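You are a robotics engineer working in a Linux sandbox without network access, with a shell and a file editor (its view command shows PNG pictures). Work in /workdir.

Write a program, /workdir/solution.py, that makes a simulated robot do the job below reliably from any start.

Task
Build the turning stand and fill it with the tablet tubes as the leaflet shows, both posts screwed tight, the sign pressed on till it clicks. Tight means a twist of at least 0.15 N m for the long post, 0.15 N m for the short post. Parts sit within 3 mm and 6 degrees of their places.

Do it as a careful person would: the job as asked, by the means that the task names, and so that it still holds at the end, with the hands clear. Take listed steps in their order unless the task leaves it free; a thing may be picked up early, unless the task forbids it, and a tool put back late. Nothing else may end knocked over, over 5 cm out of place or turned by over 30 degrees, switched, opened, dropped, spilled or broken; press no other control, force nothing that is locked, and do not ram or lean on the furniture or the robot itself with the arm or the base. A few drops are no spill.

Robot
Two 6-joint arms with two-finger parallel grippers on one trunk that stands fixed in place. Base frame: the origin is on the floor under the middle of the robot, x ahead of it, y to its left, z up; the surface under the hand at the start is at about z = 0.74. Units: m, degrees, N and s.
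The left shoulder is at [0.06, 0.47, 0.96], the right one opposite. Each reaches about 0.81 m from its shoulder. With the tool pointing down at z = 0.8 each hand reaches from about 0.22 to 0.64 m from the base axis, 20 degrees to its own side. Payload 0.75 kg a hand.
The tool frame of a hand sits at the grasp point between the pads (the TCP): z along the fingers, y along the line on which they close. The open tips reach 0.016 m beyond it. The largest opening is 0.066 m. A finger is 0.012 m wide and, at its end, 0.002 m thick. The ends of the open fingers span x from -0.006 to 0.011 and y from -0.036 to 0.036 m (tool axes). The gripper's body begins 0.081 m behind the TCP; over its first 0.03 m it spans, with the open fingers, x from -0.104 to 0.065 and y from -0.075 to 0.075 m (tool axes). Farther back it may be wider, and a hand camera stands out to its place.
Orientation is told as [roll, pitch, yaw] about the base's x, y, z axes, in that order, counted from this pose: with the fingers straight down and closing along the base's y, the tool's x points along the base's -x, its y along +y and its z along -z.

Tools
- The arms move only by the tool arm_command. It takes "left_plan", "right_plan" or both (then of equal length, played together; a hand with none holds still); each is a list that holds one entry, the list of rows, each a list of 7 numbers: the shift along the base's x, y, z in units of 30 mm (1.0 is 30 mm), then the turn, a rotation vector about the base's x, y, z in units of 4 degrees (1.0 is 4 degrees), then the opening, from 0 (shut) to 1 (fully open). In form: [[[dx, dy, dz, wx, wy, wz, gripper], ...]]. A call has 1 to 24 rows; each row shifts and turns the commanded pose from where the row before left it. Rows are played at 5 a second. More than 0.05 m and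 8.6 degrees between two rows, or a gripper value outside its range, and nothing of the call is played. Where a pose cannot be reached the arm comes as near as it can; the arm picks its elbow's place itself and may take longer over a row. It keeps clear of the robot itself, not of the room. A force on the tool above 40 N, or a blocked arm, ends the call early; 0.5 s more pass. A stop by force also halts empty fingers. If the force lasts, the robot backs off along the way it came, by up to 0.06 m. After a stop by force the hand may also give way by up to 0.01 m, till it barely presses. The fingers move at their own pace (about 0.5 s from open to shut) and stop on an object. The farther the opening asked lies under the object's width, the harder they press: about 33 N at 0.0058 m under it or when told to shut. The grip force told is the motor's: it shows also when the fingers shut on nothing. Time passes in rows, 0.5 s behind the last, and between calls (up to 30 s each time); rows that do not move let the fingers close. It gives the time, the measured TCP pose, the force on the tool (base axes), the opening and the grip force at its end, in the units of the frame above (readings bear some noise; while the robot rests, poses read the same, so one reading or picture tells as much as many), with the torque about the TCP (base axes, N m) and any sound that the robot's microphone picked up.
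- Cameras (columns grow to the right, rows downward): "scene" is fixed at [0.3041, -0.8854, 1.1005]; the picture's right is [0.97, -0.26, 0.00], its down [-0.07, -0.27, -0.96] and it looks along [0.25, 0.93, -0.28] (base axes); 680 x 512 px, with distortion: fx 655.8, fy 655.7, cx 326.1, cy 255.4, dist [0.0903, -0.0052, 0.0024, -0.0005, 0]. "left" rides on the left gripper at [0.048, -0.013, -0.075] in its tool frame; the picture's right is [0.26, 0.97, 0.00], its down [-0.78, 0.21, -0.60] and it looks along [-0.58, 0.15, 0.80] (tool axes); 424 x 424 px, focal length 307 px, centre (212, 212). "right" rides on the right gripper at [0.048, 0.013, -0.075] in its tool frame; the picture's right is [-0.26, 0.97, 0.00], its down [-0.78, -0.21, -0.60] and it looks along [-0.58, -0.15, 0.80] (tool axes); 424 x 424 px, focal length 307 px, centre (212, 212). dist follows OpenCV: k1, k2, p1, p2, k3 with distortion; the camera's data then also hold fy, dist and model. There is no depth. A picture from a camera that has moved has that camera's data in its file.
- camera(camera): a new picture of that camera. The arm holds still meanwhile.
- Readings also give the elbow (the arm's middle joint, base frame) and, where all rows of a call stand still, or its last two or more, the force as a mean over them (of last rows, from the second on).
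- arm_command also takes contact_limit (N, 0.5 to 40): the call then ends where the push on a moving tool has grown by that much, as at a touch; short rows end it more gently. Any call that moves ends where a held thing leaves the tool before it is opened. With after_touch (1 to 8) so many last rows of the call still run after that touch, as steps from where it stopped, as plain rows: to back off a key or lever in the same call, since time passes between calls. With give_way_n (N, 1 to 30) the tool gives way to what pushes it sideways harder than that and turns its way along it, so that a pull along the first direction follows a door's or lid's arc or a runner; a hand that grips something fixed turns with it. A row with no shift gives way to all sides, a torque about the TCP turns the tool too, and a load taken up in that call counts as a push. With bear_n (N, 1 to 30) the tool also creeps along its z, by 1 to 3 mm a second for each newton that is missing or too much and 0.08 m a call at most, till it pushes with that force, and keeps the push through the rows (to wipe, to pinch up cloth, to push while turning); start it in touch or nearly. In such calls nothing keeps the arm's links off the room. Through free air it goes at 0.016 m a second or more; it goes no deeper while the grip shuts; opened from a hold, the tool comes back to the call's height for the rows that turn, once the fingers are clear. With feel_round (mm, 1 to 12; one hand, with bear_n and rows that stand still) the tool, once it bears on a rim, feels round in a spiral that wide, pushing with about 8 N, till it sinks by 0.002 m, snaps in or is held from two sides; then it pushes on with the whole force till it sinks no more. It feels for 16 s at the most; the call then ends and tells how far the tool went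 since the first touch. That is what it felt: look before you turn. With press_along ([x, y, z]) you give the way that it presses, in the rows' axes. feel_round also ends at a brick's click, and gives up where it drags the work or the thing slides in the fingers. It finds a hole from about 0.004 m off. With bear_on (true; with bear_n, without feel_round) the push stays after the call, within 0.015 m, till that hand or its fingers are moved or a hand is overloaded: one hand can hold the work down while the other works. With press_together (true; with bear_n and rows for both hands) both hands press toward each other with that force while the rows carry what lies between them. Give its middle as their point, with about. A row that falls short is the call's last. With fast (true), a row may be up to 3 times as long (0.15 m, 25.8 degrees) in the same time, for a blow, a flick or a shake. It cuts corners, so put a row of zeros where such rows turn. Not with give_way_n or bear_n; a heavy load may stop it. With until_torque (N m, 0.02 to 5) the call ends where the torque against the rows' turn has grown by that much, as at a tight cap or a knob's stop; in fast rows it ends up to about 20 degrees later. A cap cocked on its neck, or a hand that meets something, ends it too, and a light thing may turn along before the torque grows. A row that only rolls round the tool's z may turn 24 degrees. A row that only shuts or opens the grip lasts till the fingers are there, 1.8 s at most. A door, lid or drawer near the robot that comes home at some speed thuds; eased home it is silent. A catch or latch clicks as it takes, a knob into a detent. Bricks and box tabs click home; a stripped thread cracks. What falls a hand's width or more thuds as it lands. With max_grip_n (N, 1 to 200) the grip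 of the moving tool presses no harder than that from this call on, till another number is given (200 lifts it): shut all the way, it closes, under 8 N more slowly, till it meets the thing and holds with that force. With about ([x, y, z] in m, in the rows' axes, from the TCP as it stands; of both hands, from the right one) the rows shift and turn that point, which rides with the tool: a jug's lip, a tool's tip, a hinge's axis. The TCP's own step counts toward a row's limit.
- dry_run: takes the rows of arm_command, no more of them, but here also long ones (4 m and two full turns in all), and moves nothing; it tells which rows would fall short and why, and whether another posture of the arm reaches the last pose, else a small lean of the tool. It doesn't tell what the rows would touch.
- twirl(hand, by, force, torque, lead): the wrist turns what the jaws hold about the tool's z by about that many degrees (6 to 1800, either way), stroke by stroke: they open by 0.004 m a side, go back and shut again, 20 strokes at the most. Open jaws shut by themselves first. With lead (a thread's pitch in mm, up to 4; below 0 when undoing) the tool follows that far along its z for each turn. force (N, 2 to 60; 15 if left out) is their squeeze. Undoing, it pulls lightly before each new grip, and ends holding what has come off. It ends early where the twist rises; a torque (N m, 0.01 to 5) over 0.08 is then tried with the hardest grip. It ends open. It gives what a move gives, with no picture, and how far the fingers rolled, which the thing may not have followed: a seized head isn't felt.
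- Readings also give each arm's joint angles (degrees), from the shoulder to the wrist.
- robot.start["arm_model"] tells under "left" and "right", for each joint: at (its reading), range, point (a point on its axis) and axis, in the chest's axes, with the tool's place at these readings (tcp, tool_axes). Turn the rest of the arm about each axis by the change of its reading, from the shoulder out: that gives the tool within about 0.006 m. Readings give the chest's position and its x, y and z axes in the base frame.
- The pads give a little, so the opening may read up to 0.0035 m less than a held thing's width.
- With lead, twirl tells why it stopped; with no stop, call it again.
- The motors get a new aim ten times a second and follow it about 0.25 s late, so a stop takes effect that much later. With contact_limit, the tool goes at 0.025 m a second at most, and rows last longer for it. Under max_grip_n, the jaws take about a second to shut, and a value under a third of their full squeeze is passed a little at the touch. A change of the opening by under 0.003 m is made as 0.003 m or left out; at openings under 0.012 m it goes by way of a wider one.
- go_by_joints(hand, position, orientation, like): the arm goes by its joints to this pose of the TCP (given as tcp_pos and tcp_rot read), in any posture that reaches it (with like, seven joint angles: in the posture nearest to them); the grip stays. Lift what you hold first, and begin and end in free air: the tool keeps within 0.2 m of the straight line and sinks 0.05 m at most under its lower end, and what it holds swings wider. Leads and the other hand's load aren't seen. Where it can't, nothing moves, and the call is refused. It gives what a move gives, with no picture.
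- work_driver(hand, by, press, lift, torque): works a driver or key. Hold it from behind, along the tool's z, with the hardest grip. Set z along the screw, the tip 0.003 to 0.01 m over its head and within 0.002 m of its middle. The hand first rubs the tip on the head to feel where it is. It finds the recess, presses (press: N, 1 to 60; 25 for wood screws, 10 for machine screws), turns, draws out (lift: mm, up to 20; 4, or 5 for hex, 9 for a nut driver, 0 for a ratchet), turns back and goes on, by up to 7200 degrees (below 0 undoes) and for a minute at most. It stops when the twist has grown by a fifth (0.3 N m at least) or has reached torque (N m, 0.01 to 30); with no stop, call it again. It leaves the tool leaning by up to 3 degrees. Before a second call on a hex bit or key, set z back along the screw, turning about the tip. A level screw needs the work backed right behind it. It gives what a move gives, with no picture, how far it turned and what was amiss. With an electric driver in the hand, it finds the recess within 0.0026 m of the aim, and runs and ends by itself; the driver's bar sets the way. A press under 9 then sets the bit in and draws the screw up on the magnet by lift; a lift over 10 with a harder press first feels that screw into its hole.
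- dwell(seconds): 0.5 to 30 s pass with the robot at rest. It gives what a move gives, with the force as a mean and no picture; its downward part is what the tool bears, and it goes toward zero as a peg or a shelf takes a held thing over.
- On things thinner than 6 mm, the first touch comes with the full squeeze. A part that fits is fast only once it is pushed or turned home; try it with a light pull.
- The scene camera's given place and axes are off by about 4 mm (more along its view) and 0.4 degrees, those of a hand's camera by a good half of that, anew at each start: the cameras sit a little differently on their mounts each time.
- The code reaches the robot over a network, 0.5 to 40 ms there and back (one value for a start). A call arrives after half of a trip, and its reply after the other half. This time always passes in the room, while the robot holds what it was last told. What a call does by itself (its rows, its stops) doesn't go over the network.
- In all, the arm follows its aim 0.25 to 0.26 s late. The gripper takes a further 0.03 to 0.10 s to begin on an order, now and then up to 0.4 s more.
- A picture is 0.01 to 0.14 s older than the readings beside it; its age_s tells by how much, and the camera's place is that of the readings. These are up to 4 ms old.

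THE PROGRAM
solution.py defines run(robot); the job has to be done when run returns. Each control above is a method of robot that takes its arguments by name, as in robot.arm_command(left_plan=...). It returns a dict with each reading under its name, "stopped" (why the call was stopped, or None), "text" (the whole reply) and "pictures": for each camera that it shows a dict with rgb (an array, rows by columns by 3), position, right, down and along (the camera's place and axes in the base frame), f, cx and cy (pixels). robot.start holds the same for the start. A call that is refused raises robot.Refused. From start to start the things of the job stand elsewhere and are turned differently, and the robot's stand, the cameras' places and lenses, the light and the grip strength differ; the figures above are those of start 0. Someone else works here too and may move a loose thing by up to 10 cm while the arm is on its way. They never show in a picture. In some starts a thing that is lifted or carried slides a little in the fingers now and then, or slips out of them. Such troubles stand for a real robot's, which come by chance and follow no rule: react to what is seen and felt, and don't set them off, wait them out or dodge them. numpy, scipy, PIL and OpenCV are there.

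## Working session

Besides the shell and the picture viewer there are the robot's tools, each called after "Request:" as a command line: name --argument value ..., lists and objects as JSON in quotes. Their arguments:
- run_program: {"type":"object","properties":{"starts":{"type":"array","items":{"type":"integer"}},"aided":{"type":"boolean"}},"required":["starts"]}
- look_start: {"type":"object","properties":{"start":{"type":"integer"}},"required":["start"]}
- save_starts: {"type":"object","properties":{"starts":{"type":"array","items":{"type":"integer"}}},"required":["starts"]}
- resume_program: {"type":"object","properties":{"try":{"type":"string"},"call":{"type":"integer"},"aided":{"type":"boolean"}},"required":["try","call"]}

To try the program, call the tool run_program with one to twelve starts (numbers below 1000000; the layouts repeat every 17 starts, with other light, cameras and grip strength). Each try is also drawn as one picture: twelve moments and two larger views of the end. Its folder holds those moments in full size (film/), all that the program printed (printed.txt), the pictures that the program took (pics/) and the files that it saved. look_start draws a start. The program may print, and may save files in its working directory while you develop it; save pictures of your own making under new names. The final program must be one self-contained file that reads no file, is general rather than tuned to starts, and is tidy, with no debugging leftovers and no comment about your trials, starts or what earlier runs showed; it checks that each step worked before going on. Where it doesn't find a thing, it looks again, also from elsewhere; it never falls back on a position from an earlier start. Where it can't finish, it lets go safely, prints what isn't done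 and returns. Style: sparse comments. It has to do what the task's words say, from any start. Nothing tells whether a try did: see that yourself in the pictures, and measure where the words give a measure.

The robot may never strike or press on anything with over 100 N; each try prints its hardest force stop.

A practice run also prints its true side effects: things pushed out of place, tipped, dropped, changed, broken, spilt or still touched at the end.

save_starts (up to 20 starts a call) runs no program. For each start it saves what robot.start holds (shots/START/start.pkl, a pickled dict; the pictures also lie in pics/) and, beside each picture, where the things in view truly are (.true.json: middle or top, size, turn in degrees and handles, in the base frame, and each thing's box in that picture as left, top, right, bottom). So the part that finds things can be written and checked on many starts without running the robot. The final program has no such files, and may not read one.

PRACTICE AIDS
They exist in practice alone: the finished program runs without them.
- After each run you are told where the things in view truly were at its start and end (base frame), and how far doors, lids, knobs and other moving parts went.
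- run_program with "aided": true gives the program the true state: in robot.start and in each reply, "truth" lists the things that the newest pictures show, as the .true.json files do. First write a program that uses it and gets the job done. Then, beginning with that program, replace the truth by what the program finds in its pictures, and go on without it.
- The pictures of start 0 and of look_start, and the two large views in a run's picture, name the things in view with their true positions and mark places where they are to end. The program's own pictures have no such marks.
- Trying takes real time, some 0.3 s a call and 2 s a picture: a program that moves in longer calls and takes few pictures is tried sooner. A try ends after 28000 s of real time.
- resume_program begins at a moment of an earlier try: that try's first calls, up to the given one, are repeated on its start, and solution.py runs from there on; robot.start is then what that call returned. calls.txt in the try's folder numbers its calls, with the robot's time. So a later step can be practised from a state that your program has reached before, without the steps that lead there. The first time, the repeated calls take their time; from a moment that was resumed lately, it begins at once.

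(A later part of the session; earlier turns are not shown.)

```bash
cd /workdir; ls; wc -l src/*.py dev/*.py; cat src/a_geom.py src/b_arm.py
```

```text
__pycache__
build.sh
dev
pics
runs
shots
solution.py
src
start0
tr.py
v
   173 src/a_geom.py
   149 src/b_arm.py
   291 src/c_view.py
   191 src/d_world.py
   104 src/e_find.py
   179 src/f_plan.py
   294 src/g_hands.py
   282 src/h_job.py
    80 dev/ba.py
    12 dev/ed.py
    16 dev/h1.py
    20 dev/h2.py
    15 dev/h3.py
    27 dev/h4.py
    13 dev/h5.py
    12 dev/h6.py
    64 dev/kin.py
    18 dev/lay.py
    13 dev/lg.py
    20 dev/lk.py
     7 dev/mont.py
    38 dev/off.py
    39 dev/p0.py
    30 dev/p1.py
    19 dev/p2.py
    43 dev/sim.py
    15 dev/st.py
    13 dev/t1.py
    50 dev/t2.py
    44 dev/t3.py
    27 dev/t4.py
    16 dev/t5.py
    31 dev/t6.py
    18 dev/t7.py
    23 dev/t8.py
    90 dev/trace.py
     9 dev/tw.py
     7 dev/u1.py
    10 dev/u10.py
     9 dev/u2.py
    21 dev/u3.py
    51 dev/u4.py
    12 dev/u5.py
    22 dev/u6.py
    10 dev/u7.py
    14 dev/u8.py
     7 dev/u9.py
   100 dev/vis.py
  2748 total
"""Builds the turning stand for tablet tubes and fills it."""
import collections
import functools
import itertools

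import cv2
import numpy as np
from scipy import ndimage
from scipy.spatial.transform import Rotation

MM = 0.001
DEG = np.pi / 180
TABLE = 0.74
UP = np.array([0.0, 0.0, 1.0])
norm = np.linalg.norm
inv = np.linalg.inv


# ---------------------------------------------------------------- geometry

def pose(p=(0, 0, 0), R=np.eye(3)):
    T = np.eye(4)
    T[:3, :3], T[:3, 3] = R, p
    return T


def turn(v):
    return cv2.Rodrigues(np.array(v, float))[0]


def turn_of(R):
    return Rotation.from_matrix(R[:3, :3]).as_rotvec()


def ry(a):
    c, s = np.cos(a), np.sin(a)
    return np.array([[c, 0, s], [0, 1, 0], [-s, 0, c]])


def rz(a):
    c, s = np.cos(a), np.sin(a)
    return np.array([[c, -s, 0], [s, c, 0], [0, 0, 1]])


def shifted(T, d):
    return pose(T[:3, 3] + d, T[:3, :3])


def apply(T, P):
    return P @ T[:3, :3].T + T[:3, 3]


def local(T, P):
    return (P - T[:3, 3]) @ T[:3, :3]


def heading(v):
    return np.arctan2(v[1], v[0])


def toward(a):
    return np.array([np.cos(a), np.sin(a), 0.0])


def wrap(a, period=2 * np.pi):
    return (a + period / 2) % period - period / 2


def swing(a, b):
    """The smallest rotation that takes the direction a to b."""
    axis = np.cross(a, b)
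    return turn(axis / (norm(axis) + 1e-12) * np.arctan2(norm(axis), a @ b))


def nudge(twist):
    return pose(twist[:3], turn(twist[3:]))


def carry_twist(T):
    R = T[:3, :3]
    return np.block([[R, np.cross(T[:3, 3], R.T).T], [0 * R, R]])


def between(A, B, s):
    return pose(A[:3, 3] + s * (B[:3, 3] - A[:3, 3]), turn(s * turn_of(B @ inv(A))) @ A[:3, :3])


# ---------------------------------------------------------------- kinematics

UPPER_ARM = np.array([0.05955, 0.0, 0.3])
FOREARM = 0.3
HAND = 0.1998
# Plans keep within these limits; corrections may use the reserve beyond them.
JOINT_LOW = np.array([-170, -98, 19, -165, 8, -168]) * DEG
JOINT_HIGH = np.array([170, 67, 168, 165, 121, 168]) * DEG
RESERVE = np.array([3, 2, 6, 5, 3, 4]) * DEG
# Unknowns of an arm: base, joint offsets, bending under its weight, camera mount, and play that changes as it moves.
ARM_SPREAD = np.r_[np.array([5, 4, 2.5]) * MM, [0.4 * DEG] * 3, np.array([0.5, 0.5, 0.5, 3, 3, 3]) * DEG,
                   np.array([0.02, 0.02, 0.15, 0.15]) * DEG, [2.5 * MM] * 3, [0.25 * DEG] * 3, [0.12 * DEG] * 6]
PLAY = np.arange(22, 28)


class Chain:
    """One arm's geometry: as its motors tell it, and as it truly stands."""

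    def __init__(self, side):
        self.side = side
        self.sign = 1 if side == "left" else -1
        self.shoulder = np.array([0.06, 0.47 * self.sign, 0.96])
        axes = [[0.2568 * self.sign, 0.9665, 0], [-0.775, 0.206 * self.sign, -0.5974],
                [-0.5773, 0.1534 * self.sign, 0.802]]
        self.mount = pose([0.0476, -0.0126 * self.sign, -0.0745], Rotation.from_matrix(np.transpose(axes)).as_matrix())
        self.errors = np.r_[np.zeros(12), np.array([0.01, 0.02, 0.23, 0.23]) * DEG, np.zeros(12)]

    def links(self, q):
        """The tool's pose, a point on each joint's axis, and the axes."""
        waist = rz(q[0])
        fore = waist @ ry(q[1] + q[2])
        rolled = fore @ rz(q[3])
        R = rolled @ ry(q[4]) @ rz(q[5])
        elbow = self.shoulder + waist @ ry(q[1]) @ UPPER_ARM
        wrist = elbow + FOREARM * fore[:, 2]
        return (pose(wrist + HAND * R[:, 2], R), np.array([self.shoulder, self.shoulder, elbow, wrist, wrist, wrist]),
                np.array([UP, waist[:, 1], waist[:, 1], fore[:, 2], rolled[:, 1], R[:, 2]]))

    def told(self, q):
        return self.links(q)[0]

    def joints(self, T):
        w = T[:3, 3] - HAND * T[:3, 2] - self.shoulder
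        upper, crook = norm(UPPER_ARM), np.arctan2(UPPER_ARM[0], UPPER_ARM[2])
        c = np.clip((w @ w - upper ** 2 - FOREARM ** 2) / (2 * upper * FOREARM), -1, 1)
        bend = np.arccos(c)
        lift = np.arctan2(norm(w[:2]), w[2]) - np.arctan2(FOREARM * np.sin(bend), upper + FOREARM * c)
        M = (rz(heading(w)) @ ry(lift + bend)).T @ T[:3, :3]
        return np.array([heading(w), lift - crook, bend + crook, np.arctan2(M[1, 2], M[0, 2]),
                         np.arccos(np.clip(M[2, 2], -1, 1)), np.arctan2(M[2, 1], -M[2, 0])])

    def weight(self, q):
        """The torque of the arm's weight on each joint."""
        T, P, A = self.links(q)
        centres = np.array([(P[1] + 2 * P[2]) / 3, 0.65 * P[2] + 0.35 * P[3], 0.16 * P[2] + 0.84 * P[3],
                            P[3] + T[:3, :3] @ [-0.012, 0, 0.085]])
        borne = np.array([0.8, 0.8, 0.32, 0.9]) * (np.array([1, 2, 3, 5]) >= np.arange(6)[:, None])
        lever = borne @ centres - borne.sum(1)[:, None] * P
        return 9.81 * (A[:, 1] * lever[:, 0] - A[:, 0] * lever[:, 1])

    def bent(self, q):
        return self.errors[6:12] + np.r_[0, self.errors[12:16], 0] * self.weight(q) + self.errors[PLAY]

    def base(self):
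        return pose(self.shoulder + self.errors[:3], turn(self.errors[3:6])) @ pose(-self.shoulder)

    def true(self, q):
        return self.base() @ self.told(q + self.bent(q))

    def lens(self):
        return pose(self.mount[:3, 3] + self.errors[16:19], turn(self.errors[19:22]) @ self.mount[:3, :3])

    def twists(self, q, camera=False):
        """How the tool or its camera moves with each unknown: velocity at the origin and rotation."""
        T, P, A = self.links(q + self.bent(q))
        eye, R = np.eye(3), T[:3, :3].T * camera
        joint = np.c_[np.cross(P, A), A]
        return np.vstack([np.c_[eye, 0 * eye], np.c_[np.cross(self.shoulder, eye), eye], joint,
                          (joint * self.weight(q)[:, None])[1:5], np.c_[R, 0 * R],
                          np.c_[np.cross((T @ self.mount)[:3, 3], R), R], joint]).T

    def solve(self, T, reserve=0):
        """The joint readings at which the tool truly is at T, or None."""
        straight = self.joints(inv(self.base()) @ T)
        q = straight - self.bent(straight - self.errors[6:12])
        return q if np.all((q > JOINT_LOW - reserve) & (q < JOINT_HIGH + reserve)) else None


# ---------------------------------------------------------------- moving an arm

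SAG = np.array([0, -0.14, -0.125, -0.6, -0.4, -3.0]) * DEG
STICTION = np.array([0.22, 0.68, 0.48, 0.16, 0.15, 0.28]) * DEG
LEAST_MOVE = np.array([0.07, 0.07, 0.08, 0.1, 0.1, 0.6]) * DEG
FULL_OPENING = 0.066
STROKE = 158 * DEG
TIGHT, FIRM = 0.19, 0.27
# Sections of a finger along the tool: z, x from, x to, thickness.
FINGER = [(0.017, -0.003, 0.009, 0.002), (-0.05, -0.028, 0.031, 0.024), (-0.062, -0.028, 0.031, 0.026)]


class Arm(Chain):
    """Plays joint paths, leading each soft joint by its sag and its friction."""

    def __init__(self, robot, side):
        super().__init__(side)
        self.robot = robot
        self.opening = FULL_OPENING
        self.lead = np.c_[np.zeros(6), STICTION]
        self.lead_cov = np.array([np.diag([0.2 * DEG, 0.2 * s]) ** 2 for s in STICTION])
        self.way = np.zeros(6)
        self.heard = ""
        self.note(robot.start)
        self.lose_aim()

    def note(self, reply):
        R = Rotation.from_euler("xyz", reply[self.side + "_tcp_rot"], degrees=True).as_matrix()
        self.q = self.joints(pose(reply[self.side + "_tcp_pos"], R @ np.diag([-1, 1, -1])))
        self.width = reply[self.side + "_width"]
        self.force = np.array(reply[self.side + "_contact_force"])
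        self.twist = reply[self.side + "_torque"][2]
        self.heard += str(reply.get("heard") or "")
        self.reply = reply
        return reply

    @property
    def frame(self):
        return self.true(self.q)

    def lose_aim(self):
        self.aim, self.aim_known = self.aim_for(self.q), False
        self.lead_cov[:, 0, 0] += (0.3 * DEG) ** 2

    def aim_for(self, q):
        return q + SAG * self.weight(q) + self.lead[:, 0] + self.way * self.lead[:, 1]

    def renew_aim(self):
        """Rows are relative, so after a stop only an absolute move tells where the command lies."""
        self.lead[:, 0], self.way = 0, np.zeros(6)
        aim = self.aim_for(self.q)
        T = self.told(aim)
        angles = Rotation.from_matrix(T[:3, :3] @ np.diag([-1, 1, -1])).as_euler("xyz", degrees=True)
        reply = self.note(self.robot.go_by_joints(hand=self.side, position=T[:3, 3].tolist(),
                                                  orientation=angles.tolist(), like=self.reply[self.side + "_joint angles"]))
        self.aim, self.aim_known = aim, not reply["stopped"]

    def play(self, aims, **options):
        run_up = np.linspace(self.aim, aims[0], 2 + int(abs(aims[0] - self.aim) @ [1, 1, 1, 0.5, 0.5, 0.5] / (3.3 * DEG)))
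        poses = [self.told(q) for q in [*run_up, *aims[1:]]]
        rows = [[*((B - A)[:3, 3] / 0.03).tolist(), *(turn_of(B @ inv(A)) / (4 * DEG)).tolist(), self.opening / FULL_OPENING]
                for A, B in zip(poses, poses[1:])]
        for i in range(0, len(rows), 24):
            if self.note(self.robot.arm_command(**{self.side + "_plan": [rows[i:i + 24]]}, **options))["stopped"]:
                self.lose_aim()
                return False
        self.aim = aims[-1]
        return True

    def follow(self, path, learn=True, **options):
        aims, start, at, self.way = [], self.q, self.q, np.zeros(6)
        for q in path:
            moves = (abs(q - at) > LEAST_MOVE) | (self.way * (q - at) > 0)
            at, self.way = np.where(moves, q, at), np.where(moves, np.sign(q - at), self.way)
            aims.append(self.aim_for(at))
        done = self.play(aims + aims[-1:], **options)
        self.lead_cov[:, 0, 0] += (0.03 * DEG + min(0.003 * norm(self.q - start), 0.1 * DEG)) ** 2
        if done and learn:
            for j in np.flatnonzero(self.way):
                h = np.array([1, self.way[j]])
                gain = self.lead_cov[j] @ h / (h @ self.lead_cov[j] @ h + (0.16 * DEG) ** 2)
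                self.lead[j] += gain * (at[j] - self.q[j])
                self.lead_cov[j] -= np.outer(gain, h @ self.lead_cov[j])
        return done

    def travel(self, q, pace=1.0):
        """Goes straight in joint space, easing in and out."""
        samples = [self.told(a) for a in np.linspace(self.q, q, 9)]
        rows = 8 * max(max(norm((B - A)[:3, 3]) / 0.036, norm(turn_of(B @ inv(A))) / (7 * DEG))
                       for A, B in zip(samples, samples[1:])) / pace
        speed = np.r_[0.25, 0.6, np.ones(int(max(rows - 1, 0))), 0.65, 0.35, 0.12, 0.03]
        return self.follow([self.q + s * (q - self.q) for s in np.cumsum(speed) / speed.sum()])

    def line(self, T, step=6 * MM, **options):
        start = self.frame
        rows = max(norm((T - start)[:3, 3]) / step, norm(turn_of(T @ inv(start))) / (4 * DEG))
        speed = np.r_[0.1, 0.5, np.ones(int(rows)), 0.4, 0.1]
        return self.through([between(start, T, s) for s in np.cumsum(speed) / speed.sum()], **options)

    def through(self, poses, **options):
        path = [self.solve(T, RESERVE) for T in poses]
        return path[-1] is not None and self.follow([q for q in path if q is not None], **options)

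    def relax(self):
        self.follow([self.q], learn=False)

    def grip(self, opening, **options):
        self.opening = float(np.clip(opening, 0, FULL_OPENING))
        return self.play([self.aim] * 2, **options)

    def drag(self, way):
        """Slides something heavy along the table, leading by as much as the hand trails."""
        start, commanded = self.frame, np.zeros(3)
        for _ in range(4):
            rest = way - (self.frame - start)[:3, 3]
            if norm(rest) < 5 * MM or norm(commanded + rest - way) > 0.1:
                break
            shares = np.linspace(0, 1, 3 + int(norm(rest) / (7 * MM)))
            if not self.through([shifted(start, commanded + s * rest) for s in shares], learn=False):
                break
            commanded += rest

    def feel_in(self):
        """Bears down lightly and feels round until what is held sinks in."""
        self.play([self.aim] * 3, bear_n=6, feel_round=3, press_along=[0, 0, -1])
        self.lose_aim()

    def press_down(self, done):
        """Pushes harder and harder until done, then eases off."""
        for _ in range(16):
            if done() or self.force[2] > 35 or not self.play([self.joints(shifted(self.told(self.aim), -3.5 * MM * UP))]):
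                break
        self.relax()

    def roll(self, to, step, **options):
        """Turns only the last joint."""
        change = (to - self.aim[5]) * np.eye(6)[5]
        return self.play([self.aim + s * change for s in np.linspace(0, 1, 2 + int(norm(change) / step))[1:]], **options)

    def tighten(self, friction):
        """Turns on in short steps, since a seated post rolls out of the fingers. Returns whether it has come tight."""
        twists = [0, 0, 0]
        while np.mean(twists[-3:]) < FIRM and np.greater(twists, 0.15).sum() < 12:
            if self.aim[5] > STROKE or not self.roll(self.aim[5] + (2 if twists[-1] > 0.12 else 6) * DEG, 7 * DEG):
                return False
            twists.append(self.twist - friction)
        return np.convolve(twists, np.ones(3) / 3).max() > TIGHT
```

```bash
cd /workdir; cat src/c_view.py src/d_world.py
```

```text
# ---------------------------------------------------------------- the parts

CUP_RING = 45 * MM
CUPS = [CUP_RING * toward(a) for a in np.arange(5) * 72 * DEG]
# Upright cylinders in mm: x, y, radius, bottom, top, bore.
SHAPES = {
    "foot": [(0, 0, 70.2, 0, 14.5, 0), (0, 0, 6.1, 18, 64.6, 0), (0, 0, 3.8, 64.6, 76.5, 0)],
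    "bearing": [(0, 0, 17.8, 0, 10, 6.3)],
    "turntable": [(0, 0, 66, 0, 3.2, 0), (0, 0, 12.6, 3.2, 37, 6.2)] + [(x / MM, y / MM, 17.6, 3.2, 21, 15.7) for x, y, _ in CUPS],
    "long post": [(0, 0, 12.4, 0, 90, 0), (0, 0, 5.9, 90, 126.7, 0), (0, 0, 3.8, 126.7, 138, 0)],
    "short post": [(0, 0, 12.4, 0, 75, 0), (0, 0, 5.9, 75, 88, 0)],
    "sign": [(0, 0, 26, 0, 44, 0)],
    "tube": [(0, 0, 14.2, 2, 85, 0)],
}
# The white band under a tube's cap.
BAND = 70.9 * MM, 73.05 * MM
# Where a part is held, in mm: its width there, the place along the fingers, the fingertips' height over its bottom.
GRIPS = {"foot": (12, 8, 24), "bearing": (36, 14, 1.5), "turntable": (25, 11, 24), "long post": (25, 6, 64),
         "short post": (25, 6, 51), "sign": (52, 6, 20), "tube": (29, 6, 58)}


class Thing:
    def __init__(self, kind, colour, offset=None):
        self.kind, self.colour = kind, colour
        self.name = f"{colour} {kind}"
        self.shape = np.array(SHAPES[kind]) * MM
        self.radius, self.length, self.height = self.shape[0, 2], self.shape[0, 4], self.shape[:, 4].max()
        self.girth, self.pad, self.tips = np.multiply(GRIPS[kind], MM)
        self.gape = min(self.girth + (11 if kind == "tube" else 20) * MM, FULL_OPENING)
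        self.parent, self.offset = None, offset
        self.missed, self.confirmed = 0, False
        self.turned, self.fast = 0, False
        self.last_seen = np.array([0.45, 0, TABLE])

    @property
    def known(self):
        return self.offset is not None

    @property
    def held(self):
        return isinstance(self.parent, Arm)

    @property
    def frame(self):
        return self.offset if self.parent is None else self.parent.frame @ self.offset

    @property
    def at(self):
        return self.frame[:3, 3]

    @property
    def middle(self):
        return apply(self.frame, self.length / 2 * UP)

    @property
    def lying(self):
        return self.frame[2, 2] < 0.7

    @property
    def angle(self):
        return heading(self.frame[:3, 2 if self.lying else 0])

    @property
    def headroom(self):
        """How far the hand has to rise from its grasp to be clear above it."""
        return (2 * self.radius if self.lying else self.height - self.tips) + 14 * MM

    def resting(self, middle, angle=0.0, lying=False):
        """A pose on the table."""
        if lying:
            return pose([*middle[:2], TABLE + self.radius], rz(angle) @ ry(np.pi / 2)) @ pose(-self.length / 2 * UP)
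        return pose([*middle[:2], TABLE], rz(angle))

    def doubt(self, unsure):
        """A covariance from spreads along upright axes, or along the tool's for a thing in the hand."""
        axes = (inv(self.offset) @ pose(self.pad * UP) if self.held
                else inv(self.frame) @ pose(self.middle if self.lying else self.at))
        root = carry_twist(axes) * unsure
        root[5] *= self.kind == "turntable"
        return root @ root.T

    def distance(self, P):
        x, y, r, z0, z1, _ = self.shape.T[:, :, None]
        px, py, pz = local(self.frame, P).T
        side, end = np.hypot(px - x, py - y) - r, np.maximum(z0 - pz, pz - z1)
        return (np.hypot(np.maximum(side, 0), np.maximum(end, 0)) + np.minimum(np.maximum(side, end), 0)).min(0)

    def hides(self, eye, P, grow):
        """Which points it hides from the eye, all in its own frame."""
        x, y, r, z0, z1, bore = self.shape.T[:, :, None]
        length = norm(P - eye, axis=1)
        dx, dy, dz = (P - eye).T / length + 1e-9
        flat = dx * dx + dy * dy
        mid = ((x - eye[0]) * dx + (y - eye[1]) * dy) / flat
        miss = (x - eye[0]) ** 2 + (y - eye[1]) ** 2 - mid * mid * flat
        outer, inner = (np.sqrt(np.maximum(a * a - miss, 0) / flat) for a in (r + grow, (bore > 0) * (bore - grow)))
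        a, b = (z0 - grow - eye[2]) / dz, (z1 + grow - eye[2]) / dz
        near = np.maximum(np.maximum(mid - outer, np.minimum(a, b)), 0)
        far = np.minimum(np.minimum(mid + outer, np.maximum(a, b)), length)
        return ((far > near) & ((near < mid - inner) | (far > mid + inner))).any(0)

    def outline(self, eye, gap):
        """Points on its visible edges with their tangents and outward directions, all in its own frame."""
        parts = []
        for x, y, r, z0, z1, bore in self.shape:
            rims = [(r, z1, 1)] + [(bore, z1, -1)] * int(bore > 0)
            rims += [(r, z0, 1)] * int(z0 < 3 * MM and self.kind not in ("foot", "turntable"))
            away = np.hypot(eye[0] - x, eye[1] - y)
            if self.kind == "tube" and np.ptp(BAND) * FOCAL * (away - r) > 1.2 * norm(eye - BAND[0] * UP) ** 2:
                rims += [(r, BAND[0], 1), (r, BAND[1], -1)]
            for radius, z, out in rims:
                count = int(np.clip(2 * np.pi * radius / (gap * norm(eye - [x, y, z])), 10, 80))
                ring = circle(count)
                parts.append(np.c_[radius * ring + [x, y, z], np.cross(UP, ring), out * ring])
            if away > 1.1 * r:
                count = int(np.clip((z1 - z0) * away / (gap * norm(eye - [x, y, (z0 + z1) / 2]) ** 2), 1, 30))
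                for side in (1, -1):
                    out = toward(heading(eye - [x, y, 0]) + side * np.arccos(r / away))
                    parts.append([[x + r * out[0], y + r * out[1], z0 + (z1 - z0) * (i + 0.5) / count, *UP, *out]
                                  for i in range(count)])
        parts = np.vstack(parts)
        return np.split(parts[~self.hides(eye, parts[:, :3], -0.2 * MM)], 3, axis=1)


def circle(count):
    a = np.arange(count) * 2 * np.pi / count
    return np.c_[np.cos(a), np.sin(a), 0 * a]


# ---------------------------------------------------------------- pictures

FOCAL, CENTRE, SIZE = 307.0, 211.5, 424
OPPONENT = np.float32([[0.33, 0.34, 0.33], [1.2, -1.2, 0], [0.5, 0.5, -1]])
# Lower and upper bounds on log(red / green) and log(red / blue).
GREY = (-0.15, -0.25), (0.09, 0.17)
COLOURS = {"orange": ((0.18, 0.66), (0.8, 4)), "blue": ((-4, -4), (-0.2, -0.5)), "red": ((0.65, 0.5), (4, 4)),
           "brass": ((-0.05, 0.62), (0.35, 4)), "wood": ((0.04, 0.2), (0.3, 0.66)), "black": GREY, "white": GREY}
WIDTHS = (0.7, 1.5, 3, 6)
TRIALS = np.r_[np.zeros((1, 6)), np.random.default_rng(0).normal(size=(300, 6))]
Fit = collections.namedtuple("Fit", "frame match count info pull")


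def sample(image, uv):
    flat = uv.reshape(-1, 2).astype(np.float32)
    grid = np.pad(flat, ((0, 256 - len(flat) % 256), (0, 0))).reshape(-1, 256, 2)
    values = cv2.remap(image, grid, None, cv2.INTER_LINEAR)
    return values.reshape(-1, *image.shape[2:])[:len(flat)].reshape(uv.shape[:-1] + image.shape[2:])


def blur(image, sigma):
    return cv2.GaussianBlur(image, (0, 0), sigma)


def doubled(n):
    return np.stack([n[..., 0] ** 2 - n[..., 1] ** 2, 2 * n[..., 0] * n[..., 1]], -1)


class View:
    """A hand camera's picture."""

    def __init__(self, arm, rgb):
        self.arm, self.q, self.width, self.rgb = arm, arm.q, arm.width, np.asarray(rgb)
        smooth = blur(self.rgb.astype(np.float32), 0.7)
        self.chroma = np.log((smooth[..., :1] + 6) / (smooth[..., 1:] + 6))
        self.light = smooth.mean(2)
        self.linear = smooth ** 2.2
        gy, gx = np.gradient(smooth @ OPPONENT.T / (blur(self.light, 8)[..., None] + 15), axis=(0, 1))
        xx, xy, yy = (gx * gx).sum(2), (gx * gy).sum(2), (gy * gy).sum(2)
        self.grain = np.dstack([xx - yy, 2 * xy]) / (xx + yy + 0.04 ** 2)[..., None]
        self.blurred = {}
        self.place()

    def place(self):
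        self.tool, lens = self.arm.true(self.q), self.arm.lens()
        self.frame = self.tool @ lens
        self.eye = self.frame[:3, 3]
        fingers = np.zeros((SIZE, SIZE), np.uint8)
        for side in (1, -1):
            corners = local(lens, np.array([(x, side * (self.width / 2 + y), z) for z, *xs, thick in FINGER
                                            for x in xs for y in (0, thick)]))
            uv = corners[:, :2] / np.maximum(corners[:, 2:], 2 * MM) * FOCAL + CENTRE
            cv2.fillConvexPoly(fingers, cv2.convexHull(uv.astype(np.int32)), 1)
        self.open = np.pad(1 - cv2.dilate(fingers, np.ones((11, 11)))[3:-3, 3:-3], 3).astype(np.float32)

    def project(self, P):
        c = local(self.frame, P)
        return np.clip(c[..., :2] / np.maximum(c[..., 2:], 1e-6), -5, 5) * FOCAL + CENTRE

    def rays(self, uv):
        d = np.c_[(uv - CENTRE) / FOCAL, np.ones(len(uv))] @ self.frame[:3, :3].T
        return d / norm(d, axis=1, keepdims=True)

    def smeared(self, width):
        if width not in self.blurred:
            self.blurred[width] = blur(self.grain, width) * float(np.hypot(1, width / 1.5))
        return self.blurred[width]

    def shows(self, colour):
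        return (cv2.inRange(self.chroma, *COLOURS[colour]) > 0) * self.open

    def cover(self, things):
        mask = np.zeros((SIZE, SIZE), np.uint8)
        for thing in things:
            for x, y, r, z0, z1, _ in thing.shape:
                rims = apply(thing.frame, np.vstack([(r + 3 * MM) * circle(16) + [x, y, z] for z in (z0, z1)]))
                if local(self.frame, rims)[:, 2].min() > 0:
                    cv2.fillConvexPoly(mask, cv2.convexHull(self.project(rims).astype(np.int32)), 1)
        return cv2.dilate(mask, np.ones((7, 7)))

    def sees(self, P, others=()):
        uv = self.project(P)
        between_pads = abs(local(self.tool, P)[:, 1]) < self.width / 2 + 1.5 * MM
        seen = (sample(self.open, uv) > 0.5) | (between_pads & (self.width > 0.02) & (abs(uv - CENTRE).max(1) < CENTRE - 3))
        for other in others:
            T = other.frame
            middle = apply(T, other.height / 2 * UP) - self.eye
            near = seen & (norm(np.cross(P - self.eye, middle), axis=1)
                           < (other.radius + other.height / 2) * norm(P - self.eye, axis=1))
            if near.any():
                seen[near] = ~other.hides(local(T, self.eye), local(T, P[near]), 1.5 * MM)
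        return seen

    def outline(self, thing, T, others=(), gap=3.5):
        """The thing's visible edge points, their pixels and outward normals."""
        P, along, out = thing.outline(local(T, self.eye), gap / FOCAL)
        seen = self.sees(apply(T, P), others)
        uv, ahead, beyond = (self.project(apply(T, (P + 1e-4 * d)[seen])) for d in (0, along, out))
        n = (ahead - uv) @ [[0, 1], [-1, 0]]
        n *= np.sign((n * (beyond - uv)).sum(1, keepdims=True)) / (norm(n, axis=1, keepdims=True) + 1e-12)
        return P[seen], uv, n

    def flow(self, T, P):
        """Pixel motion of a thing's points for each part of a twist in its own frame."""
        W = apply(T, P)
        slope = np.stack([self.project(W + 1e-6 * e) - self.project(W) for e in T[:3, :3].T], -1) / 1e-6
        return np.concatenate([slope, np.cross(P[:, None], slope)], -1)

    def edges(self, uv, n, reach):
        """Distance along each normal to the best edge near by, and how well that edge runs along the outline."""
        s = np.arange(-reach - 2, reach + 2.1, 0.5)
        line = uv[:, None] + s[:, None] * n[:, None]
        profile = sum(sample(self.linear, line + k * (n @ [[0, 1], [-1, 0]])[:, None]) for k in (-1.2, 0, 1.2))
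        profile = profile / np.sqrt(profile.mean(1, keepdims=True) + 1000) @ OPPONENT.T
        g = norm(profile[:, 3:] - profile[:, :-3], axis=2)
        s = (s[3:] + s[:-3]) / 2
        score = (g[:, 1:-1] >= g[:, :-2]) * (g[:, 1:-1] > g[:, 2:]) * np.sqrt(g[:, 1:-1]) * np.exp(-(s[1:-1] / reach) ** 2 / 2)
        i, k = score.argmax(1) + 1, np.arange(len(uv))
        a, b, c = g[k, i - 1], g[k, i], g[k, i + 1]
        offset = s[i] + 0.25 * np.clip((a - c) / np.minimum(a - 2 * b + c, -1e-6), -1, 1)
        sure = (sample(self.grain, uv + offset[:, None] * n) * doubled(n)).sum(1)
        return offset, np.clip(sure, 0, 1) * (score.max(1) > 0)

    def fit(self, thing, T, cov, others):
        """Fits the outline of a thing believed at T. Returns a Fit, or None where too little of it shows."""
        P, uv, n = self.outline(thing, T, others)
        if len(P) < 12:
            return None
        values, vectors = np.linalg.eigh(cov)
        root = vectors * np.sqrt(np.maximum(values, 0))
        flow = self.flow(T, P) @ root
        pixels = np.sqrt((np.einsum("ki,kij->kj", n, flow) ** 2).sum(1).mean())
        x, scale, few = np.zeros(6), 1.3, slice(None, None, 1 + len(P) // 100)
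        while scale * pixels > 1:
            grain = self.smeared(min(WIDTHS, key=lambda w: abs(w - scale * pixels / 4)))
            trials = x + scale * TRIALS
            moved = uv[few] + np.tensordot(trials, flow[few], (1, 2))
            score = (sample(grain, moved) * doubled(n[few])).sum(2).mean(1)
            x, scale = trials[np.argmax(score - 0.008 * (trials ** 2).sum(1))], scale / 2
        for reach in (2.5, 1.5):
            moved = T @ nudge(root @ x)
            P, uv, n = self.outline(thing, moved, others)
            if len(P) < 12:
                return None
            per_mm = MM * FOCAL / norm(apply(moved, P) - self.eye, axis=1)
            offset, sure = self.edges(uv, n, np.hypot(reach, 0.5 * per_mm.mean()))
            slope = np.einsum("ki,kij->kj", n, self.flow(moved, P))
            offset = offset + slope @ root @ x
            # The picture as a whole may be shifted, and its edges may look a little swollen.
            flaws = np.c_[0.3 * n, 0.3 + 0.15 * per_mm]
            A, y = np.c_[slope @ root, flaws], np.r_[x, 0, 0, 0]
            for tolerance in (reach, 1.2, 1.0, 1.0):
                close = sure / (1 + ((offset - A @ y) / np.hypot(tolerance, 0.3 * per_mm)) ** 4)
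                weight = close / (0.5 + close.sum() / 60)
                y = np.linalg.solve(A.T * weight @ A + np.eye(9), A.T * weight @ offset)
            x = y[:6]
        A = np.c_[slope, offset]
        mixed = A.T * weight @ flaws
        sums = A.T * weight @ A - mixed @ np.linalg.solve(flaws.T * weight @ flaws + np.eye(3), mixed.T)
        return Fit(T @ nudge(root @ x), close.mean(), len(P), sums[:6, :6], sums[:6, 6])


# ---------------------------------------------------------------- what is known of arms and parts

def spread(flat, up=0.0, tilt=0.0, spin=0.0):
    return np.array([flat * MM, flat * MM, up * MM, tilt * DEG, tilt * DEG, spin * DEG])


def surprise(fit, expected):
    return fit.pull @ np.linalg.solve(fit.info + fit.info @ expected @ fit.info + np.eye(6), fit.pull)


def is_good(fit):
    return fit.match > 0.27 + 1.3 / np.sqrt(fit.count)


# How a thing may shift and turn between the pads, along the tool's axes: as they shut, on the way, as it slides.
PINCH = np.array([0.5 * MM, 0.35 * MM, 0.7 * MM, 0.4 * DEG, 0.6 * DEG, 0.4 * DEG])
SHAKE = np.array([0.5 * MM, 0.1 * MM, 1.0 * MM, 0.2 * DEG, 1.2 * DEG, 0.2 * DEG])
SLIDE = np.array([1.5 * MM, 0.2 * MM, 1.5 * MM, 0.4 * DEG, 3 * DEG, 0.4 * DEG])


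class Tracker:
    """One Kalman filter over the errors of both arms and the poses of all parts."""

    def __init__(self, arms, things):
        self.arms, self.things = arms, things
        size = 0
        for node in arms + things:
            node.slots = size + np.arange(len(ARM_SPREAD) if node in arms else 6)
            size += len(node.slots)
        self.cov = np.diag(np.r_[ARM_SPREAD, ARM_SPREAD, np.zeros(6 * len(things))] ** 2)
        self.last_q = {arm: arm.q for arm in arms}

    def others(self, *but):
        return [t for t in self.things if t.known and t not in but]

    def missing(self):
        return [t for t in self.things if not t.known]

    def put(self, thing, parent, offset, unsure):
        thing.parent, thing.offset, thing.missed, thing.confirmed = parent, offset, 0, False
        self.cov[thing.slots], self.cov[:, thing.slots] = 0, 0
        self.loosen(thing, unsure)

    def loosen(self, thing, unsure):
        self.cov[np.ix_(thing.slots, thing.slots)] += thing.doubt(unsure)

    def lose(self, thing):
        thing.last_seen, thing.parent, thing.offset = thing.middle, None, None

    def lose_the_missed(self):
        for thing in self.others():
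            if thing.missed >= 2 and thing.parent is None and not any(t.parent is thing for t in self.things):
                self.lose(thing)
        return self.missing()

    def jolt(self, thing):
        """Allows for what a touch may have done to a part of the stand and to those under it."""
        self.loosen(thing, spread(1.5) if thing.parent is None else spread(0.6 if thing.kind == "tube" else 0.1, 0, 0.1, 4))
        if thing.parent:
            self.jolt(thing.parent)

    def drift(self, arm, q):
        moved, self.last_q[arm] = abs(q - self.last_q[arm]), q
        kept = 0.97 * np.exp(-moved / 0.8 - norm(moved[:5]) / 0.8)
        slots = arm.slots[PLAY]
        arm.errors[PLAY] *= kept
        self.cov[slots] *= kept[:, None]
        self.cov[:, slots] *= kept
        self.cov[slots, slots] += (1 - kept ** 2) * ARM_SPREAD[PLAY] ** 2

    def twists(self, node):
        J = np.zeros((6, len(self.cov)))
        if isinstance(node, View):
            J[:, node.arm.slots] = node.arm.twists(node.q, camera=True)
        elif isinstance(node, Thing):
            J += self.twists(node.parent)
            J[:, node.slots] = carry_twist(node.frame)
        elif node is not None:
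            J[:, node.slots] = node.twists(node.q)
        return J

    def correct(self, change):
        for arm in self.arms:
            arm.errors += change[arm.slots]
        for thing in self.others():
            thing.offset = thing.offset @ nudge(change[thing.slots])

    def observe(self, view):
        """Corrects everything by where the things show in the picture. Returns those that should show but do not."""
        self.drift(view.arm, view.q)
        absent = []
        for thing in sorted(self.others(), key=lambda t: (t.held, -t.radius)):
            view.place()
            if thing.held:
                self.notice_slide(view, thing)
            fit = self.update(view, thing)
            if fit and fit.count >= 35 and fit.match < 0.33:
                thing.missed += 1
                absent.append(thing)
        view.place()
        return absent

    def relation(self, view, thing):
        """How the thing's pose before the camera depends on the unknowns, and its covariance."""
        H = carry_twist(inv(thing.frame)) @ (self.twists(thing) - self.twists(view))
        return H, H @ self.cov @ H.T

    def update(self, view, thing):
        H, expected = self.relation(view, thing)
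        slack = spread(0) if thing.held else spread(1.5, 0, 0, 2) if thing.parent is None else spread(0.7, 0.5, 1, 8)
        for stretch in (1, 3):
            fit = view.fit(thing, thing.frame, expected + thing.doubt(stretch * slack), self.others(thing))
            if not fit or is_good(fit) or fit.count < 30:
                break
        if not fit or not is_good(fit):
            return fit
        if surprise(fit, expected) > 25:
            expected = expected + thing.doubt(stretch * slack)
            if surprise(fit, expected) > 40 or fit.count < 30:
                return fit
            self.loosen(thing, stretch * slack)
        gain = self.cov @ H.T @ inv(np.eye(6) + fit.info @ expected)
        self.correct(gain @ fit.pull)
        self.cov -= gain @ fit.info @ H @ self.cov
        self.cov = (self.cov + self.cov.T) / 2
        thing.missed = 0
        thing.confirmed |= fit.count >= 30 and fit.match > 0.5
        return fit

    def notice_slide(self, view, thing):
        """Moves a held thing only where it matches much better, since edges behind it can mimic its own."""
        expected, others = self.relation(view, thing)[1], self.others(thing)
        still = view.fit(thing, thing.frame, expected, others)
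        if still and still.match < 0.7:
            pinch = view.tool @ pose(thing.pad * UP)
            guesses = [shifted(thing.frame, -d * MM * UP) for d in range(-3, 22, 3)]
            guesses += [pinch @ pose(R=ry(a * DEG)) @ inv(pinch) @ thing.frame for a in (-20, -13, -6, 6, 13, 20)]
            fits = filter(None, (view.fit(thing, T, expected + thing.doubt(SLIDE), others) for T in guesses))

            def merit(fit):
                return fit.match - 0.5 * norm(turn_of(fit.frame @ inv(thing.frame)))

            best = max(fits, key=merit, default=still)
            if merit(best) > still.match + 0.07:
                thing.offset = inv(view.tool) @ best.frame
                self.loosen(thing, SLIDE)

    def calibrate(self, views):
        """Finds the arms' errors from features seen in two pictures. Returns where these features lie."""
        sift, matcher = cv2.SIFT_create(600, contrastThreshold=0.012), cv2.BFMatcher()
        found = []
        for view in views:
            grey = view.rgb.astype(np.float32) @ np.float32([0.2, 0.4, 0.4])
            grey = np.clip(110 * grey / (blur(grey, 25) + 8), 0, 255).astype(np.uint8)
            keys, marks = sift.detectAndCompute(grey, cv2.erode(view.open, np.ones((15, 15))).astype(np.uint8))
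            if len(keys) > 10:
                found.append((view, np.array([k.pt for k in keys]) - 0.25, marks))
        pairs = []
        for (a, uv_a, marks_a), (b, uv_b, marks_b) in itertools.combinations(found, 2):
            good = [(m.queryIdx, m.trainIdx) for m, n in matcher.knnMatch(marks_a, marks_b, k=2) if m.distance < 0.72 * n.distance]
            if len(good) > 3 and norm(a.eye - b.eye) > 0.05:
                i, j = np.transpose(good)
                pairs.append((a, b, uv_a[i], uv_b[j]))
        slots = np.concatenate([arm.slots for arm in self.arms])
        prior, total = inv(self.cov[np.ix_(slots, slots)]), np.zeros(len(slots))
        for scale in (30, 20, 14, 10, 7, 5, 3, 2, 1.5, 1.5, 1.5):
            info, pull, points = prior.copy(), -prior @ total, [np.zeros((0, 3))]
            twists = {view: self.twists(view)[:, slots] for view in views}
            for a, b, uv_a, uv_b in pairs:
                ray_a, ray_b, across = a.rays(uv_a), b.rays(uv_b), b.eye - a.eye
                n = np.cross(ray_a, ray_b)
                sine = norm(n, axis=1) + 1e-9
                n /= sine[:, None]
                P = a.eye + ray_a * ((np.cross(across, ray_b) * n).sum(1) / sine)[:, None]
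                gap = n @ across
                plausible = (sine > 0.1) & (P[:, 2] > TABLE - 0.02 - 6 * MM * scale) & (P[:, 2] < TABLE + 0.28)
                weight = plausible / (1 + (gap / (scale * MM)) ** 2) ** 2
                points.append(P[weight > 0.5])
                weight /= (max(scale / 3, 1.5) * MM) ** 2 * (1 + weight.sum() / 15)
                J = np.c_[n, np.cross(P, n)] @ (twists[b] - twists[a])
                info += J.T @ (J * weight[:, None])
                pull -= J.T @ (weight * gap)
            step = np.linalg.solve(info, pull)
            total += step
            self.correct(np.r_[step, np.zeros(len(self.cov) - len(step))])
            for view in views:
                view.place()
        self.cov[np.ix_(slots, slots)] = inv(prior + (info - prior) / 10)
        return np.vstack(points)
```

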